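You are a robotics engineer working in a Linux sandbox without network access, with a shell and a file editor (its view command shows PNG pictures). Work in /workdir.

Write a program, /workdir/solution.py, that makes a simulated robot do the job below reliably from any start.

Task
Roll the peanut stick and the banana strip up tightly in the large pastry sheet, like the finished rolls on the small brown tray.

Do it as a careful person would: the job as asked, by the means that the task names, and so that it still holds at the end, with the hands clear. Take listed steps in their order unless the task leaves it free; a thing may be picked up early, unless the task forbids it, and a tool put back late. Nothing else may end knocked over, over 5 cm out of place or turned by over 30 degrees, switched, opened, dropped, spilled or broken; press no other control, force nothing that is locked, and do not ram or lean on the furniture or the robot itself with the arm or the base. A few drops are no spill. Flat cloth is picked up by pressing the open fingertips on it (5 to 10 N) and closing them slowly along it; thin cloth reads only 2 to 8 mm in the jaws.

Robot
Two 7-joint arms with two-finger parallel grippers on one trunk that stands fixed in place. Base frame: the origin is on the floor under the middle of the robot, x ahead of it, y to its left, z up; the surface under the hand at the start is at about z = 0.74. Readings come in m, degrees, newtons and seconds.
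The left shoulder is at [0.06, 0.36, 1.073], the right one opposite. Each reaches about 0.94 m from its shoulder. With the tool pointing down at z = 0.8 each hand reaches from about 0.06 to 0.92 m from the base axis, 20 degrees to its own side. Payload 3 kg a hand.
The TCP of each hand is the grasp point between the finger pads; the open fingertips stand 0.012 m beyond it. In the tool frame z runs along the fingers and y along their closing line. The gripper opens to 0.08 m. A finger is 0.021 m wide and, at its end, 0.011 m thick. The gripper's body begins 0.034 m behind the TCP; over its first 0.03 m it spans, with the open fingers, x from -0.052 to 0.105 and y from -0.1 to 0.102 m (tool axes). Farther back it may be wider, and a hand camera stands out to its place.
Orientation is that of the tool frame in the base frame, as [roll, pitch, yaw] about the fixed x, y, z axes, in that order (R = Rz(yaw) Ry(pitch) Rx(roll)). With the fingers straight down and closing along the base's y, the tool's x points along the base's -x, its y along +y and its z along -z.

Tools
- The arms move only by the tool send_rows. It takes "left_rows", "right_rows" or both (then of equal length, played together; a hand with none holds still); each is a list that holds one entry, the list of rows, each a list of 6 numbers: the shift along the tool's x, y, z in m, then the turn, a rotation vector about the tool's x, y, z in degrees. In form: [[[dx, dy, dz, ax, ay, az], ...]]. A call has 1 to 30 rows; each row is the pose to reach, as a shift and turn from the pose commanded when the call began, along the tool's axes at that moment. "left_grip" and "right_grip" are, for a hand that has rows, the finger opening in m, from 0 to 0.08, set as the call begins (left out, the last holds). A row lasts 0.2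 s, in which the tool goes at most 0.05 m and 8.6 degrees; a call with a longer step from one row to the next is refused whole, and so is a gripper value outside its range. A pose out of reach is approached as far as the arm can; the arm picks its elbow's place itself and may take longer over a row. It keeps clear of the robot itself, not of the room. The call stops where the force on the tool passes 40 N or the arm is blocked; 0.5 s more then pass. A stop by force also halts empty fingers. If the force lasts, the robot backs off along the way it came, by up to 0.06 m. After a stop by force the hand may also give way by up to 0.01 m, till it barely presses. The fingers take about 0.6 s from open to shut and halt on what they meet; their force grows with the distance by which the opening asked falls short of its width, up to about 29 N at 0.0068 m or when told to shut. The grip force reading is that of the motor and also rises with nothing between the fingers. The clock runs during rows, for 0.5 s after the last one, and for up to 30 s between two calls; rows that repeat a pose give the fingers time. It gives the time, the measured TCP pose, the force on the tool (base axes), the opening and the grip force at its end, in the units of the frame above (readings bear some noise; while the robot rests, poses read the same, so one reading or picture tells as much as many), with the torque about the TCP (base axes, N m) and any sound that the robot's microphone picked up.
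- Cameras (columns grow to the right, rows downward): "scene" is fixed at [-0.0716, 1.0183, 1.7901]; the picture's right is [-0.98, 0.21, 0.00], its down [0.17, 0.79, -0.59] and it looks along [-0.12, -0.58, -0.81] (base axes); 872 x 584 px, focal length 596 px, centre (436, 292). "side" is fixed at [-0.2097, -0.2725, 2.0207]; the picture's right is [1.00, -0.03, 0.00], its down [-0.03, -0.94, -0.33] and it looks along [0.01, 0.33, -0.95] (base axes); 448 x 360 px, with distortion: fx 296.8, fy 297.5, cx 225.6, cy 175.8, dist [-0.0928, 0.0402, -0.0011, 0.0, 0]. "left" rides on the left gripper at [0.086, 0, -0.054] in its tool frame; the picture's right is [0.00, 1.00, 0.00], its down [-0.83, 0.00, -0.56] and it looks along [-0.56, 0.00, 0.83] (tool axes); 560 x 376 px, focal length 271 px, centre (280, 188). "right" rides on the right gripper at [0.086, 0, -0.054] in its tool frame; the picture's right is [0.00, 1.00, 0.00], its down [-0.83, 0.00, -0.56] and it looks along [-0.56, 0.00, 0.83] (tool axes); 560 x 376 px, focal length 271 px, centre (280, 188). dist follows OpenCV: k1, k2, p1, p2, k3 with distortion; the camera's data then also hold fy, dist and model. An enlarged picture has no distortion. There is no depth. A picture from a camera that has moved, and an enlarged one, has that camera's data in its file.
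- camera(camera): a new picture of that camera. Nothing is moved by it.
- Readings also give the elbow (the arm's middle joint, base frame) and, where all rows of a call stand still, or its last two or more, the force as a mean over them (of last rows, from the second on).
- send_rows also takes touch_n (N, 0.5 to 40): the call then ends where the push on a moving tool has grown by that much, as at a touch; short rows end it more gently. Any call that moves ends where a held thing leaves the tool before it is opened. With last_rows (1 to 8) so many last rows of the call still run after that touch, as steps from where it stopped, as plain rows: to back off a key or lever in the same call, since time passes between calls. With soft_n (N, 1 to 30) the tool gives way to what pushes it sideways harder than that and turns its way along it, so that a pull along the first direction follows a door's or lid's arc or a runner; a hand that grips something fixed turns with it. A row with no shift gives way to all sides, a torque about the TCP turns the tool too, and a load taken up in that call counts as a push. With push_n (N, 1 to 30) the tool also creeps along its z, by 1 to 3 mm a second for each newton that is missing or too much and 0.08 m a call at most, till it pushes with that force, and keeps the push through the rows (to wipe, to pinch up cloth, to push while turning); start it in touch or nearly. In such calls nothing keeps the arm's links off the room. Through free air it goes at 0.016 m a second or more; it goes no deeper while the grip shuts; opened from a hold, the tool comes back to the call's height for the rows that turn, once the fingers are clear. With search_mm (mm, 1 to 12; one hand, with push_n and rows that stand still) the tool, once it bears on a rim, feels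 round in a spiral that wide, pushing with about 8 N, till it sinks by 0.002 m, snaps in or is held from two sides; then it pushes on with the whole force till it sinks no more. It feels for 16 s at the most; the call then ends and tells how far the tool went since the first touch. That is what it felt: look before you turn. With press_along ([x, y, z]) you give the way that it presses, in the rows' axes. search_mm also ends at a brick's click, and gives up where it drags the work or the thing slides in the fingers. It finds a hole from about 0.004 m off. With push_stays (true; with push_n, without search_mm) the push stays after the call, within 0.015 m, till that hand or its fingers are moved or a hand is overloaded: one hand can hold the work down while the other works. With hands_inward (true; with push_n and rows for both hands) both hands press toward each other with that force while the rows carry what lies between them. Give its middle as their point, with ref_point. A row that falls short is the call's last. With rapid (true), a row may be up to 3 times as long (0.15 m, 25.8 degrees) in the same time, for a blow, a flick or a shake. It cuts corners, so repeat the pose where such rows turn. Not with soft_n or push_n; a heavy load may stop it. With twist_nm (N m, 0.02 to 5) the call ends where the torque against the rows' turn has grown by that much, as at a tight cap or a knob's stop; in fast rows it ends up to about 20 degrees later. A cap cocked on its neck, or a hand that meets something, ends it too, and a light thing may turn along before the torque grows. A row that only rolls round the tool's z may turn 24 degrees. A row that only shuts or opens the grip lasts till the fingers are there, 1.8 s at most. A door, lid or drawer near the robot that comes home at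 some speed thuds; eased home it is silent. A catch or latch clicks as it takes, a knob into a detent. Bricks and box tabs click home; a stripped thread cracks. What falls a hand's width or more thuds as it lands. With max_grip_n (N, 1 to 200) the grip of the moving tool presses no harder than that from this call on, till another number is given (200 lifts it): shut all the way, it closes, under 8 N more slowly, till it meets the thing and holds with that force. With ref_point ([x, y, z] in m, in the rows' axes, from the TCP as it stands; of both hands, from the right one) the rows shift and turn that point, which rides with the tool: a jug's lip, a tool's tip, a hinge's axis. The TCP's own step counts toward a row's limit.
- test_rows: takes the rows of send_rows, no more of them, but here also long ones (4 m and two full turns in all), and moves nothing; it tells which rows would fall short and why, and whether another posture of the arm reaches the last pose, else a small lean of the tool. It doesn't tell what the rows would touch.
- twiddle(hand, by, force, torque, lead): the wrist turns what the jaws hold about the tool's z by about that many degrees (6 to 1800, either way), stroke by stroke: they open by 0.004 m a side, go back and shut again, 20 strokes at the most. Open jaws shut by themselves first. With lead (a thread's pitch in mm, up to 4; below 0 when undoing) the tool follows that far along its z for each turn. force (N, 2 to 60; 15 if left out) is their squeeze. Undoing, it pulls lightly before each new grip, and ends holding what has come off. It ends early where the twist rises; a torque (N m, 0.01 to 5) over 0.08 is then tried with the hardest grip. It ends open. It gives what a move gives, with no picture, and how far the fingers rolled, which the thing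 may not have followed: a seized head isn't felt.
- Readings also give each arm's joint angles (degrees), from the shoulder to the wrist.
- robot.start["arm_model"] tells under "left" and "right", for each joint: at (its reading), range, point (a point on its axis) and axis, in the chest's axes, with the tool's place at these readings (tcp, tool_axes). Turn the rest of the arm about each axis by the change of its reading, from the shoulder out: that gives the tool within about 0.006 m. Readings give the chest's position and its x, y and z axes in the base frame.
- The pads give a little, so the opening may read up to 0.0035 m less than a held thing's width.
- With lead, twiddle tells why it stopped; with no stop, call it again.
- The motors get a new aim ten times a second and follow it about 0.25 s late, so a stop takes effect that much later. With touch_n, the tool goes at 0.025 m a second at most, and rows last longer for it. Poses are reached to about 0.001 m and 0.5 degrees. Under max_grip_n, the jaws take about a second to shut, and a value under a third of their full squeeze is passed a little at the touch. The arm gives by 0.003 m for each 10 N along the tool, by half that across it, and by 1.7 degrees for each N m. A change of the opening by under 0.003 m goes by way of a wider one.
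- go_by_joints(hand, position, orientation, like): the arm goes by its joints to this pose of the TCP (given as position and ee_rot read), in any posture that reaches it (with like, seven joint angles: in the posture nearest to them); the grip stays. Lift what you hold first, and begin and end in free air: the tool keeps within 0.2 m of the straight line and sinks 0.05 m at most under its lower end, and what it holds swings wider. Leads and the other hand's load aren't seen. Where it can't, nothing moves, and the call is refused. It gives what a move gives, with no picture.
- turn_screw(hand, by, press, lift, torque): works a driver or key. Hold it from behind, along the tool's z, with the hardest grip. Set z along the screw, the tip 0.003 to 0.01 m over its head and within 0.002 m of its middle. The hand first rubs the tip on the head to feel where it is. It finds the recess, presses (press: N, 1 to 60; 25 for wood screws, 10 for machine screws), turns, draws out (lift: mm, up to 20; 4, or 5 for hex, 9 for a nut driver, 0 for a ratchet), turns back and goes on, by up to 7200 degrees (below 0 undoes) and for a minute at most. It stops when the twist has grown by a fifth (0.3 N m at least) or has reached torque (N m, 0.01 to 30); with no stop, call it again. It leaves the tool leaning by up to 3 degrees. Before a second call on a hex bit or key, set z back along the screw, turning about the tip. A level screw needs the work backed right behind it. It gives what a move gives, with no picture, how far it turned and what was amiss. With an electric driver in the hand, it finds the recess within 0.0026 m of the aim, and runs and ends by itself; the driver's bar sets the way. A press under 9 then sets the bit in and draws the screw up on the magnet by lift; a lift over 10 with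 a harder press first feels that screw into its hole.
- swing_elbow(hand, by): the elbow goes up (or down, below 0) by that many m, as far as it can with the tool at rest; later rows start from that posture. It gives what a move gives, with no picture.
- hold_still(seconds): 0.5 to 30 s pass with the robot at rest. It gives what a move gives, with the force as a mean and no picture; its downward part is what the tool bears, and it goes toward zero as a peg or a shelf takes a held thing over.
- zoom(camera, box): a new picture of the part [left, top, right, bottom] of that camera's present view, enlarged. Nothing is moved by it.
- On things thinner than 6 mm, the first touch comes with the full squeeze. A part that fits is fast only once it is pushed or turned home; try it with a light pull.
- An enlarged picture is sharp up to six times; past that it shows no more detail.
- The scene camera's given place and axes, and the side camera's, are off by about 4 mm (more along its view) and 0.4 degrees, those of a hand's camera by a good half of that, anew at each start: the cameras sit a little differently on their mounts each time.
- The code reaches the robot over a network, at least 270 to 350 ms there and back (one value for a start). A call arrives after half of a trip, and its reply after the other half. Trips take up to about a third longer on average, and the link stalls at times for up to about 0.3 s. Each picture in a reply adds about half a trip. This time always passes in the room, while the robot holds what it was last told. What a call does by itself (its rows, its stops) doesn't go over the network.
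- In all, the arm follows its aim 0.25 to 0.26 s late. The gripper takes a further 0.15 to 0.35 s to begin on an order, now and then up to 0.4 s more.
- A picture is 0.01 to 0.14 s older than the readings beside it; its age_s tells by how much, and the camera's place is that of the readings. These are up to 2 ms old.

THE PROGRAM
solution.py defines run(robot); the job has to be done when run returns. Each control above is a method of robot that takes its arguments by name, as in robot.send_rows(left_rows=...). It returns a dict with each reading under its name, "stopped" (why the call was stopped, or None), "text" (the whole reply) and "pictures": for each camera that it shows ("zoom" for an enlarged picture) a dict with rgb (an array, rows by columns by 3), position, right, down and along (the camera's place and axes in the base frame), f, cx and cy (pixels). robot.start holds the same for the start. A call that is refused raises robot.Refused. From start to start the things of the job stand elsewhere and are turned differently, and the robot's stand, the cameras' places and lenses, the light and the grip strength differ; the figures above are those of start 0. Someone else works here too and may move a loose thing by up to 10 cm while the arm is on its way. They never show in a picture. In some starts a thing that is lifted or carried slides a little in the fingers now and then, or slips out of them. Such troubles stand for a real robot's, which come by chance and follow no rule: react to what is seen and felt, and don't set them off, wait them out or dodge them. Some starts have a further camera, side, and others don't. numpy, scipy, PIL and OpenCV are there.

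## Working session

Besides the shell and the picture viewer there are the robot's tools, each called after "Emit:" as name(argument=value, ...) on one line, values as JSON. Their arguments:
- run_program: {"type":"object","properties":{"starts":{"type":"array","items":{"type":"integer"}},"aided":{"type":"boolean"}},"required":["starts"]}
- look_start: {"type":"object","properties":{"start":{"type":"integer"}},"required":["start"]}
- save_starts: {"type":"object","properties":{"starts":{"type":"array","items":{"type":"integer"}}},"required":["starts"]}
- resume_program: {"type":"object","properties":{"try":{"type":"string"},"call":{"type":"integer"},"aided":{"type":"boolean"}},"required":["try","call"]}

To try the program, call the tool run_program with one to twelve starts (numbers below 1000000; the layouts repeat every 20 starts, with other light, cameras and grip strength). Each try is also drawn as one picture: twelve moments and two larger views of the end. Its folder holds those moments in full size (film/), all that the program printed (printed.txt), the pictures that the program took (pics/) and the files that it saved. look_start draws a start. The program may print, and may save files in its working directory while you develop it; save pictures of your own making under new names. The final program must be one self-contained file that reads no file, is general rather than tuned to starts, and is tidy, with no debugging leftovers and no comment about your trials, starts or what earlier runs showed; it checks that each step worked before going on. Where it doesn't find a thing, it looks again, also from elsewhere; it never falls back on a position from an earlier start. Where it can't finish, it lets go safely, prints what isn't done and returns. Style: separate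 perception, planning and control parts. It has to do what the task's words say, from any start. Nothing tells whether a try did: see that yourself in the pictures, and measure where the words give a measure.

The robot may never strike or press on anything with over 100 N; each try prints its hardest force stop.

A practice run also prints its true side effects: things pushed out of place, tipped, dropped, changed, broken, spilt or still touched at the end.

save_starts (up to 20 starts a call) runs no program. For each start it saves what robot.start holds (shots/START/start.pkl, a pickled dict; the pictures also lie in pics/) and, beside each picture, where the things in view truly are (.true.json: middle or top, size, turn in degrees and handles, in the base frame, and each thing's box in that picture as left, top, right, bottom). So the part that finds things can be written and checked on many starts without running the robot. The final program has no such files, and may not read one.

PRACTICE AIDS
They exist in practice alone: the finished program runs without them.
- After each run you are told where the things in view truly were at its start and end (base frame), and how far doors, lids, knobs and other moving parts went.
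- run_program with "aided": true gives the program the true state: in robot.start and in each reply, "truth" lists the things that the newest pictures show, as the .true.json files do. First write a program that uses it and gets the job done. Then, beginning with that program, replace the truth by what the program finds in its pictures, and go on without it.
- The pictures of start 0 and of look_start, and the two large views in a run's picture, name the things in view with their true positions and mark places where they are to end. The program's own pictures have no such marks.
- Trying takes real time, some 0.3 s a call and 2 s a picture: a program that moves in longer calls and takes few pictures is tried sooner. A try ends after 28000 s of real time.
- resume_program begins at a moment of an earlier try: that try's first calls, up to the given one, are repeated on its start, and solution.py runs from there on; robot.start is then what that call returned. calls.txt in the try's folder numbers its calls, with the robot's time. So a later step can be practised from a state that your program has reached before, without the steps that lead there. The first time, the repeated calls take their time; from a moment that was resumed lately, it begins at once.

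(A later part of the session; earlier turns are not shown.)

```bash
        arms, arc = self.arms, winding_arc(side, np.mean(list(edge.u.values())), foot)
        arms.move(both_hands(self.board, edge.v, arc), step=0.007, swing=4)
        arms.stay(HANDS, 0.008)
        u, z, tilt = arc[-1]
        arms.move(both_hands(self.board, edge.v, [(u - side * 0.012, z + 0.002, tilt), (u - side * 0.02, 0.055, 0)]),
                  step=0.006)

    def firm_bundle(self):
        """Stroke the inner flap down round the fillings."""
        bundle = Pastry(self.survey(0.04), self.board, z=0.012)
        v = bundle.edge(NEAR).v
        self.squeeze(bundle.reach(FAR, v, spread=0.04) - STICK_WIDTH - 0.003, v, opening=0.048, force=8, z=0.0045)

    def firm_roll(self):
        """Stroke the seam down and press the roll together."""
        roll = Pastry(self.survey(-0.03), self.board, z=0.012)
        near = roll.reach(NEAR, roll.middle, spread=0.04)
        self.squeeze(near + STICK_WIDTH + 0.003, roll.middle, opening=0.05, force=10, z=0.006)


def run(robot):
    job = Job(robot)
    try:
        job.do()
    except (GiveUp, robot.Refused) as reason:
        print(f'The roll is not finished: {reason}.')
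    job.withdraw()
E
cat > dev/hook.py <<'E'


# ======================= dev only
import os, pickle, functools, time as _time, traceback
START = int(os.getcwd().split('start')[-1].split('_')[0]) if '_start' in os.getcwd() else 0
_log = open('log.txt', 'a') if '_start' in os.getcwd() else None
np.set_printoptions(precision=1, suppress=True, linewidth=200)
G = {}; TRUTH = {}; COUNT = [0]
def log(*a): print(f"[{G['job'].arms.state['t']:.0f}]" if 'job' in G else '', *a, file=_log, flush=True)
def _fk(model,q):
    R=np.eye(3); t=np.zeros(3); pts=[]; axs=[]
    for p,a,q0,qi in zip(model['point'],model['axis'],model['at'],q):
        p=R@np.array(p)+t; a=R@np.array(a); pts.append(p); axs.append(a)
        Q=Rotation.from_rotvec(a/np.linalg.norm(a)*np.radians(qi-q0)).as_matrix(); R=Q@R; t=Q@(t-p)+p
    return np.array(pts),np.array(axs)
def gap(arms):
    out=[]
    for h,k in HANDS.items():
        P,A=_fk(arms.robot.start['arm_model'][h],arms.state[h+'_joint angles']); out.append(P[5]-k*0.09*A[5])
    return round(float(np.linalg.norm(out[0]-out[1])),3)
def _look(self, hand):
    reply=self.robot.camera(camera=hand); pic=reply['pictures'][hand]
    for t in reply.get('truth', []): TRUTH[t['name']]=t
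    COUNT[0]+=1; B=G['job'].board
    pickle.dump(dict(pic=pic,hand=hand,tag=G.get('tag'),truth=dict(TRUTH),mount=self.mounts[hand],wood=self.wood[hand],board=None if B is None else (*B.origin[:2],B.yaw)),open(f"v{COUNT[0]:02d}_{G.get('tag')}_{hand}.pkl",'wb'))
    return View(pic,self.mounts[hand],self.wood[hand])
Eyes.look=_look
def fmt(x):
    if isinstance(x,Edge): return f"Edge(v {x.v*1e3:.1f} u {[round(float(u)*1e3,1) for u in x.u.values()]})"
    if isinstance(x,Stick): return f"Stick({x.middle*1e3} {x.yaw:.1f})"
    if isinstance(x,Board): return f"Board({x.origin[:2]*1e3} {x.yaw:.2f})"
    if isinstance(x,(float,np.floating)): return f"{x*1e3:.1f}"
    if isinstance(x,tuple): return '('+', '.join(map(fmt,x))+')'
    if isinstance(x,(str,int,bool,np.bool_)) or x is None: return str(x)
    return '.'
def true():
    B=G['job'].board
    if B is None or not TRUTH: return ''
    s=''
    try:
        c=B.from_base(TRUTH['large pastry sheet']['corners']); s+=f" sheet u{np.round(c[:,0]*1e3)} v{c[:,1].mean()*1e3:.0f}"
        for n in (PEANUT,BANANA): s+=f" {n[0]}{np.round(B.from_base(TRUTH[n]['centre'])*1e3)}"
    except KeyError: pass
    return s
def trace(cls,name,tag=False,after=None):
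    f=getattr(cls,name)
    @functools.wraps(f)
    def g(self,*a,**k):
        old=G.get('tag')
        if tag: G['tag']=name.replace('_','')+(str(a[0])[:2].replace('-1','N') if a and isinstance(a[0],(int,str)) else '')
        r=f(self,*a,**k); G['tag']=old
        log(name,*map(fmt,a),'->',fmt(r),after(self,*a) if after else '')
        return r
    setattr(cls,name,g)
_W=lambda j,*a: f"w {j.arms.opening('left')} {j.arms.opening('right')} gap {gap(j.arms)}"
for n in ('find_board',): trace(Job,n,True,lambda j: f"{fmt(j.board)} true {TRUTH.get('blue pastry board',{}).get('centre')} {TRUTH.get('blue pastry board',{}).get('yaw')} mounts {[m*1e3 for m in j.eyes.mounts.values()]} wood {[m*100 for m in j.eyes.wood.values()]}")
for n in ('search_board','search_stick','slide_out','lay','firm_bundle','firm_roll','wind'): trace(Job,n,True)
trace(Job,'survey',after=lambda j,u: fmt(j.board)+true())
trace(Job,'bundle_foot'); trace(Pastry,'edge')
for n in ('pick','put','take_edge','carry_over','squeeze'): trace(Job,n,after=_W)
_fs=find_stick
def find_stick(view,board,name,around,radius):
    r=_fs(view,board,name,around,radius); t=TRUTH.get(name)
    log('   find',name,fmt(r),'' if r is None or t is None else f"err {(r.middle-t['centre'])*1e3} {line_angle(r.yaw-t['yaw']):.1f}"); return r
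_mv=Arms.move
def _move(self,goals,*a,**k):
    r=_mv(self,goals,*a,**k); s=self.state
    if not r: log('   MOVE FAILED',s['stopped'],[(h,(self.pose(h)[0]-g[-1][0])*1e3) for h,g in goals.items()],k)
    if 'push_n' in k: log('   push',[(G['job'].board.from_base(self.pose(h)[0])*1e3-[0,0,12],s[h+'_force']) for h in goals],'gap',gap(self))
    if 'lean' in s['text']: log('   LEAN',[l for l in s['text'].split('\n') if 'lean' in l])
    if gap(self)<0.14: log('   GAP',gap(self))
    return r
Arms.move=_move
def endviews(job,name,u,v=0.0):
    A=job.arms; B=job.board
    A.move({h:[camera_pose(B.to_base([u,v+k*0.085,0.01]),0.24,B.yaw-90*k,14)] for h,k in HANDS.items()},OPEN)
    for h,k in HANDS.items():
        p,R=A.pose(h); d=(B.to_base([u,v+k*0.07,0.013])-(p+R@[0.086,0,-0.054]))@np.array([R[:,1],R@[-0.8265,0,-0.5629],R@[-0.5629,0,0.8265]]).T
        c=np.array([280,188])+271.3*d[:2]/d[2]; w=271.3*0.055/d[2]
        rgb=A.robot.zoom(camera=h,box=[int(c[0]-w),int(c[1]-w*0.67),int(c[0]+w),int(c[1]+w*0.67)])['pictures']['zoom']['rgb']
        COUNT[0]+=1; cv2.imwrite(f'x{COUNT[0]:02d}_{name}{h[0]}.png',rgb[::-1,::-1,::-1])
def run(robot):
    job=G['job']=Job(robot)
    try: job.do()
    except (GiveUp, robot.Refused) as reason: log('GIVEUP',reason); print('GIVEUP',reason)
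    except Exception: log(traceback.format_exc()); print('CRASH')
    job.withdraw()
    try:
        G['tag']='end'; views=job.survey(-0.03); P=Pastry(views,job.board,z=0.012)
        w=np.array([[P.reach(s,P.middle+a,0.004) for a in np.linspace(-0.075,0.075,11)] for s in (NEAR,FAR)])*1e3
        log('END widths',w[1]-w[0],'bare',P.bare(PEANUT),P.bare(BANANA))
        endviews(job,'end',np.median(w.mean(0))/1e3,P.middle)
    except Exception: log(traceback.format_exc())
E
cat > dev/t7.py <<'E'
import sys,time; sys.path.insert(0,'dev')
from mv import *
exec(open('dev/main.py').read())
np.set_printoptions(precision=1,suppress=True,linewidth=220)
ims=[];labs=[]
for run in sorted(glob.glob('runs/01[89]_*')+glob.glob('runs/020_*')):
    D=load(run+'/v*.pkl'); T=D[-1][1]['truth']; bd=T['blue pastry board']; B=Board(*bd['centre'][:2],bd['yaw']+90)
    o=[]
    for f,d in D[:2]:
        r=rough_board(View(d['pic'])); o.append('None' if r is None else f'{(r.origin-B.origin)[:2]*1e3} {r.yaw-B.yaw:.1f}'); 
        if r: R=r
    t0=time.time(); shots=[(d['hand'],d['pic']) for f,d in D if d['tag'] in('cal','survey','put')]
    E=Eyes(None); b=E.calibrate(shots,R); dt=time.time()-t0
    if b is None: print(run,o,'NOFIT'); continue
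    s=f'{(b.origin-B.origin)[:2]*1e3} {b.yaw-B.yaw:.1f}'
    if '020' not in run[:8]:
        V={d['hand']:View(d['pic'],E.mounts[d['hand']],E.wood[d['hand']]) for f,d in D if d['tag']=='survey'}
        P=Pastry(V,b); e=P.edge(FAR); c=b.from_base(T['large pastry sheet']['corners']); k=c[np.argsort(-c[:,0])[:2]]; k=k[np.argsort(k[:,1])]
        s+=f" edge err {np.array([e.u[h]-np.interp(e.v+g*HAND_SPAN,k[:,1],k[:,0]) for h,g in HANDS.items()])*1e3} v {(e.v-k[:,1].mean())*1e3:.1f}"
        ims.append(P.mask.astype(np.uint8)[:,::2]*255); labs.append(run[-3:])
    print(run[9:],o,s,round(dt,1),E.wood['left']*100,E.wood['right']*100)
sheet(ims,labs,10,200)
E
python3 dev/t7.py
```

```text
start0 ['[-1.7  2.6] 0.6', '[ 1.2 -4.9] 0.4'] [0.1 0.3] 0.4 edge err [0.3 0. ] v -0.9 0.8 [29.5 44. ] [29.4 43.5]
start1 ['[-0.5  5.7] 0.3', '[ 0.7 -4.1] -0.1'] [-0.7 -1.1] 0.3 edge err [-1.4 -1.6] v -3.6 0.7 [27.2 40. ] [24.9 38.6]
start2 ['[-0.6  6.5] 0.6', '[-0.5 -6.9] 0.5'] [-0.5  0.9] 0.4 edge err [-1.5 -1.3] v 3.8 0.7 [26.7 39.3] [26.2 42. ]
start3 ['[-2.1  9.7] -0.4', '[ 3.6 -1.4] -0.4'] [-1.5 -0. ] -0.3 edge err [-1.2 -1.6] v 0.1 0.6 [28.2 43.4] [26.  42.2]
start4 ['[1.2 4.6] 0.1', '[ 2.2 -4.4] 0.2'] [-0.4 -1.6] -0.1 edge err [-0.4 -0.6] v 1.2 0.8 [26.  44.8] [27.5 43.5]
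start5 ['[-4.6  7.7] -0.3', '[  0.6 -11.6] -0.1'] [-1.5  0.3] -0.1 edge err [-1.5 -2.1] v 1.9 0.8 [23.9 36.5] [24.9 37.2]
start6 ['[-4.   8.4] -0.4', '[ 0.4 -3.3] -0.3'] [ 0.  -0.2] -0.3 edge err [-0.5 -0.3] v -4.2 0.7 [22.1 36.6] [24.2 33.2]
start7 ['[-1.5  5.6] 0.1', '[ 1.2 -2.3] 0.4'] [-1.9 -0.5] 0.2 edge err [-1.2 -2.3] v 0.2 0.7 [27.9 39.4] [22.5 37.6]
start8 ['[2.3 9.1] 0.1', '[ 2.7 -2.9] -0.0'] [-1.1 -0.8] -0.3 edge err [-1.3 -1.6] v -1.3 0.7 [24.6 35.7] [27.9 36.7]
start9 ['[0.1 6.8] -0.3', '[  4.6 -10.6] -0.6'] [-0.5 -0.4] -0.2 edge err [-1.  -1.4] v -1.0 0.8 [29.2 41.9] [30.3 41.7]
start210 ['[-0.4  8.3] -0.4', '[-1.3 -7. ] -0.4'] [-1.9 -0.1] -0.6 edge err [-1.9 -2. ] v 1.3 0.7 [24.  40.1] [25.4 41.4]
start211 ['[-1.8  8.8] 0.0', '[-1.6 -1. ] 0.1'] [-1.1  0.9] -0.1 edge err [-1.4 -1.2] v 0.3 0.7 [30.1 44.1] [26.  41.4]
start212 ['[0.2 8.4] 0.4', '[-2.  -1.1] 0.5'] [-0.1 -0.6] 0.4 edge err [ 0.1 -0.2] v -1.6 0.8 [24.7 40.5] [23.5 36.7]
start213 ['[-2. -2.] 0.7', '[ 2.1 -9.5] 0.5'] [ 0.6 -0.8] 0.4 edge err [ 0.1 -0.2] v 1.3 0.7 [21.3 39.7] [28.6 44.8]
start214 ['[-1.3 11.6] 0.1', '[-1.2 -1.9] -0.2'] [-1.5  1. ] -0.4 edge err [-1.3 -2.1] v -0.9 0.7 [28. 38.] [23.  33.2]
start215 ['[ 1.3 11.2] 0.1', '[ 0.3 -6.9] 0.1'] [0.9 0.7] -0.1 edge err [0.6 0.5] v 1.4 0.4 [27.2 42.7] [22.3 40.5]
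start216 ['[ 1.2 13.9] -0.1', '[0.9 1.5] -0.1'] [-0.3  1. ] 0.2 edge err [-1.5 -0.2] v -1.8 0.4 [22.  39.9] [22.8 39.2]
start217 ['[-0.5 11. ] -0.5', '[1.5 1.4] -0.1'] [1.  0.4] 0.0 edge err [0.2 0.7] v 0.6 0.6 [27.1 39.5] [23.9 37. ]
start218 ['[-6.   6.4] -0.2', '[ 1.1 -0.9] -0.3'] [-1.7 -0.7] -0.1 edge err [-1.8 -1.8] v 4.3 0.6 [23.  40.5] [22.3 40. ]
start219 ['[ 1.  11.6] 0.1', '[-3.  -2.7] 0.5'] [ 1.1 -0. ] 0.3 edge err [0.8 1.6] v 0.0 0.7 [26.4 38.2] [24.2 36.8]
start301 ['[-2.5  5.5] 0.3', '[ 4.6 -5.2] -0.1'] [-0.6 -5.6] 0.3 0.3 [25.6 33.2] [23.1 31.2]
start306 ['[-1.2 12.5] 0.1', '[ 1.  -5.1] -0.2'] [ 0.2 -2.4] -0.1 0.2 [32.5 45.6] [28.  44.4]
start309 ['[ 0.7 11.8] -0.8', '[ 1.5 -3.2] -0.3'] [0.3 0.3] -0.4 0.2 [26.7 41.1] [23.5 38.2]
start310 ['[-2.3 10.7] -0.4', '[-3.4 -2.6] -0.3'] [-1.8  2.4] -0.5 0.3 [26.3 38.3] [28.5 39.5]
start311 ['[-0.5  7.7] -0.4', 'None'] [-2.1  0.3] -0.1 0.2 [23.1 38.6] [27.3 39.7]
start312 ['[0.  6.6] 0.1', '[ 2.3 -9. ] 0.2'] [-0.3  0.9] 0.4 0.3 [26.  42.1] [21.4 38.1]
start401 ['[0.2 2.2] -0.0', '[2.5 2. ] 0.2'] [ 2.5 -1.1] 0.2 0.3 [16.8 32.1] [22.  35.5]
start406 ['[-1.2  8.2] -0.2', '[-1.6 -1.4] -0.2'] [-0.8 -1.3] -0.1 0.2 [22.8 34.9] [25.  36.2]
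start409 ['[-3.4  5.5] -0.4', '[-1.3 -6.3] -0.6'] [-1.6  0.1] -0.3 0.4 [14.4 29.3] [21.6 33.3]
start410 ['[-2.4 12.2] -0.3', '[ 0.6 -7.1] -0.3'] [-1.6  1.1] -0.5 0.4 [31.3 42.1] [30. 41.]
start411 ['[0.5 8.7] 0.0', 'None'] [-3.2 -0.4] 0.0 0.4 [26.4 40.1] [24.3 38.6]
start412 ['[3.  7.8] 0.3', '[ 2.6 -5.7] 0.2'] [-1.7  0.5] 0.4 0.4 [22.  36.5] [25.8 39.5]
```

```bash
cd /workdir; cat dev/main.py dev/hook.py > solution.py; python3 -c "import solution"
```

```text
(no output)
```

Emit:
run_program(starts=[501,506,510,511,518,512], aided=true)

```text
start 501: the program ran to its end; ended at 311 s after 157 calls; force stops 0; side effects: none; picture: runs/021_start501/film.png
truly, at the start (base frame, m): large pastry sheet middle [0.429, -0.15, 0.756]; peanut stick middle [0.457, 0.11, 0.752], turned -90.0 degrees; banana strip middle [0.57, 0.19, 0.748], turned -95.0 degrees; filling dish middle [0.485, 0.11, 0.745], turned -90.0 degrees; blue pastry board middle [0.471, -0.147, 0.748], turned -96.0 degrees; finished pastry roll middle [0.716, -0.062, 0.754], turned -91.0 degrees; small brown tray middle [0.746, -0.064, 0.751], turned -94.0 degrees
truly, at the end (base frame, m): large pastry sheet middle [0.377, -0.205, 0.76]; peanut stick middle [0.376, -0.168, 0.766], turned -152.0 degrees; banana strip middle [0.382, -0.188, 0.765], turned -151.0 degrees; filling dish middle [0.485, 0.11, 0.745], turned -90.0 degrees; blue pastry board middle [0.47, -0.147, 0.748], turned -96.0 degrees; finished pastry roll middle [0.716, -0.062, 0.754], turned -91.0 degrees; small brown tray middle [0.746, -0.064, 0.751], turned -94.0 degrees; finished pastry roll middle [0.774, -0.065, 0.754], turned -98.0 degrees
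GIVEUP the sheet's edge could not be brought out over the board's rim

start 506: the program ran to its end; ended at 309 s after 163 calls; force stops 0; side effects: none; picture: runs/021_start506/film.png
truly, at the start (base frame, m): large pastry sheet middle [0.479, -0.15, 0.756]; peanut stick middle [0.402, 0.085, 0.748], turned -73.0 degrees; banana strip middle [0.563, 0.11, 0.752], turned -90.0 degrees; filling dish middle [0.535, 0.11, 0.745], turned -90.0 degrees; blue pastry board middle [0.512, -0.154, 0.748], turned -98.0 degrees; finished pastry roll middle [0.751, 0.022, 0.754], turned -81.0 degrees; small brown tray middle [0.781, 0.025, 0.751], turned -84.0 degrees; finished pastry roll middle [0.808, 0.028, 0.754], turned -88.0 degrees
truly, at the end (base frame, m): large pastry sheet middle [0.48, -0.145, 0.768]; peanut stick middle [0.47, -0.129, 0.765], turned -98.0 degrees; banana strip middle [0.486, -0.141, 0.765], turned -98.0 degrees; filling dish middle [0.535, 0.11, 0.745], turned -90.0 degrees; blue pastry board middle [0.513, -0.154, 0.748], turned -98.0 degrees; finished pastry roll middle [0.751, 0.022, 0.754], turned -81.0 degrees; small brown tray middle [0.781, 0.025, 0.751], turned -84.0 degrees; finished pastry roll middle [0.808, 0.028, 0.754], turned -88.0 degrees; peanut roll pack middle [0.703, -0.5, 0.514], turned -88.0 degrees

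start 510: the program ran to its end; ended at 298 s after 157 calls; force stops 0; side effects: none; picture: runs/021_start510/film.png
truly, at the start (base frame, m): large pastry sheet middle [0.479, -0.05, 0.755]; peanut stick middle [0.4, 0.232, 0.748], turned -69.0 degrees; banana strip middle [0.694, 0.234, 0.748], turned 42.0 degrees; blue pastry board middle [0.526, -0.041, 0.748], turned -86.0 degrees; filling dish middle [0.535, 0.21, 0.745], turned -90.0 degrees; finished pastry roll middle [0.766, -0.048, 0.754], turned -89.0 degrees; small brown tray middle [0.797, -0.049, 0.751], turned -92.0 degrees; finished pastry roll middle [0.824, -0.051, 0.754], turned -96.0 degrees
truly, at the end (base frame, m): large pastry sheet middle [0.477, -0.048, 0.761]; peanut stick middle [0.491, -0.047, 0.765], turned -79.0 degrees; banana strip middle [0.507, -0.044, 0.765], turned 101.0 degrees; filling dish middle [0.535, 0.21, 0.745], turned -90.0 degrees; blue pastry board middle [0.526, -0.041, 0.748], turned -86.0 degrees; finished pastry roll middle [0.766, -0.048, 0.754], turned -89.0 degrees; small brown tray middle [0.797, -0.049, 0.751], turned -92.0 degrees; finished pastry roll middle [0.824, -0.051, 0.754], turned -96.0 degrees
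GIVEUP the sheet's edge could not be brought out over the board's rim

start 511: the program ran to its end; ended at 308 s after 155 calls; force stops 0; side effects: none; picture: runs/021_start511/film.png
truly, at the start (base frame, m): large pastry sheet middle [0.329, 0.0, 0.756]; peanut stick middle [0.268, 0.223, 0.748], turned -97.0 degrees; banana strip middle [0.525, 0.34, 0.748], turned -92.0 degrees; finished pastry roll middle [0.657, 0.003, 0.754], turned -106.0 degrees; finished pastry roll middle [0.6, 0.015, 0.754], turned -99.0 degrees; small brown tray middle [0.63, 0.009, 0.751], turned -102.0 degrees; filling dish middle [0.385, 0.26, 0.745], turned -90.0 degrees; blue pastry board middle [0.363, 0.007, 0.748], turned -90.0 degrees
truly, at the end (base frame, m): large pastry sheet middle [0.314, -0.004, 0.762]; peanut stick middle [0.327, -0.005, 0.765], turned -96.0 degrees; banana strip middle [0.345, -0.002, 0.765], turned -94.0 degrees; filling dish middle [0.385, 0.26, 0.745], turned -90.0 degrees; blue pastry board middle [0.363, 0.007, 0.748], turned -90.0 degrees; finished pastry roll middle [0.6, 0.015, 0.754], turned -99.0 degrees; small brown tray middle [0.63, 0.009, 0.751], turned -102.0 degrees; finished pastry roll middle [0.657, 0.003, 0.754], turned -106.0 degrees
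GIVEUP the sheet's edge could not be brought out over the board's rim

start 518: the program ran to its end; ended at 277 s after 141 calls; force stops 1, the hardest at 40 N; side effects: none; picture: runs/021_start518/film.png
truly, at the start (base frame, m): large pastry sheet middle [0.479, -0.1, 0.756]; peanut stick middle [0.517, 0.149, 0.752], turned 88.0 degrees; banana strip middle [0.563, 0.16, 0.752], turned -90.0 degrees; filling dish middle [0.535, 0.16, 0.745], turned -90.0 degrees; blue pastry board middle [0.511, -0.104, 0.748], turned -80.0 degrees; finished pastry roll middle [0.764, -0.055, 0.754], turned -90.0 degrees
truly, at the end (base frame, m): large pastry sheet middle [0.612, -0.145, 0.754]; peanut stick middle [0.583, -0.135, 0.765], turned 96.0 degrees; banana strip middle [0.558, -0.133, 0.765], turned -90.0 degrees; filling dish middle [0.535, 0.16, 0.745], turned -90.0 degrees; blue pastry board middle [0.512, -0.104, 0.748], turned -80.0 degrees; finished pastry roll middle [0.764, -0.055, 0.754], turned -90.0 degrees; small brown tray middle [0.794, -0.056, 0.751], turned -93.0 degrees; finished pastry roll middle [0.822, -0.057, 0.754], turned -97.0 degrees
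GIVEUP the sheet's edge could not be brought out over the board's rim

start 512: the program ran to its end; ended at 280 s after 148 calls; force stops 6, the hardest at 40 N; side effects: none; picture: runs/021_start512/film.png
truly, at the start (base frame, m): large pastry sheet middle [0.329, 0.0, 0.756]; peanut stick middle [0.328, 0.275, 0.752], turned -88.0 degrees; banana strip middle [0.413, 0.26, 0.752], turned -90.0 degrees; finished pastry roll middle [0.598, 0.059, 0.754], turned -86.0 degrees; small brown tray middle [0.628, 0.059, 0.751], turned -89.0 degrees; finished pastry roll middle [0.656, 0.06, 0.754], turned -93.0 degrees; blue pastry board middle [0.345, 0.007, 0.748], turned -92.0 degrees; filling dish middle [0.385, 0.26, 0.745], turned -90.0 degrees
truly, at the end (base frame, m): large pastry sheet middle [0.365, 0.001, 0.762]; peanut stick middle [0.377, -0.003, 0.765], turned -92.0 degrees; banana strip middle [0.395, 0.005, 0.765], turned -92.0 degrees; filling dish middle [0.385, 0.26, 0.745], turned -90.0 degrees; blue pastry board middle [0.345, 0.007, 0.748], turned -92.0 degrees; finished pastry roll middle [0.598, 0.059, 0.754], turned -86.0 degrees; small brown tray middle [0.628, 0.059, 0.751], turned -89.0 degrees; finished pastry roll middle [0.656, 0.06, 0.754], turned -93.0 degrees
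GIVEUP the sheet's edge could not be brought out over the board's rim
```

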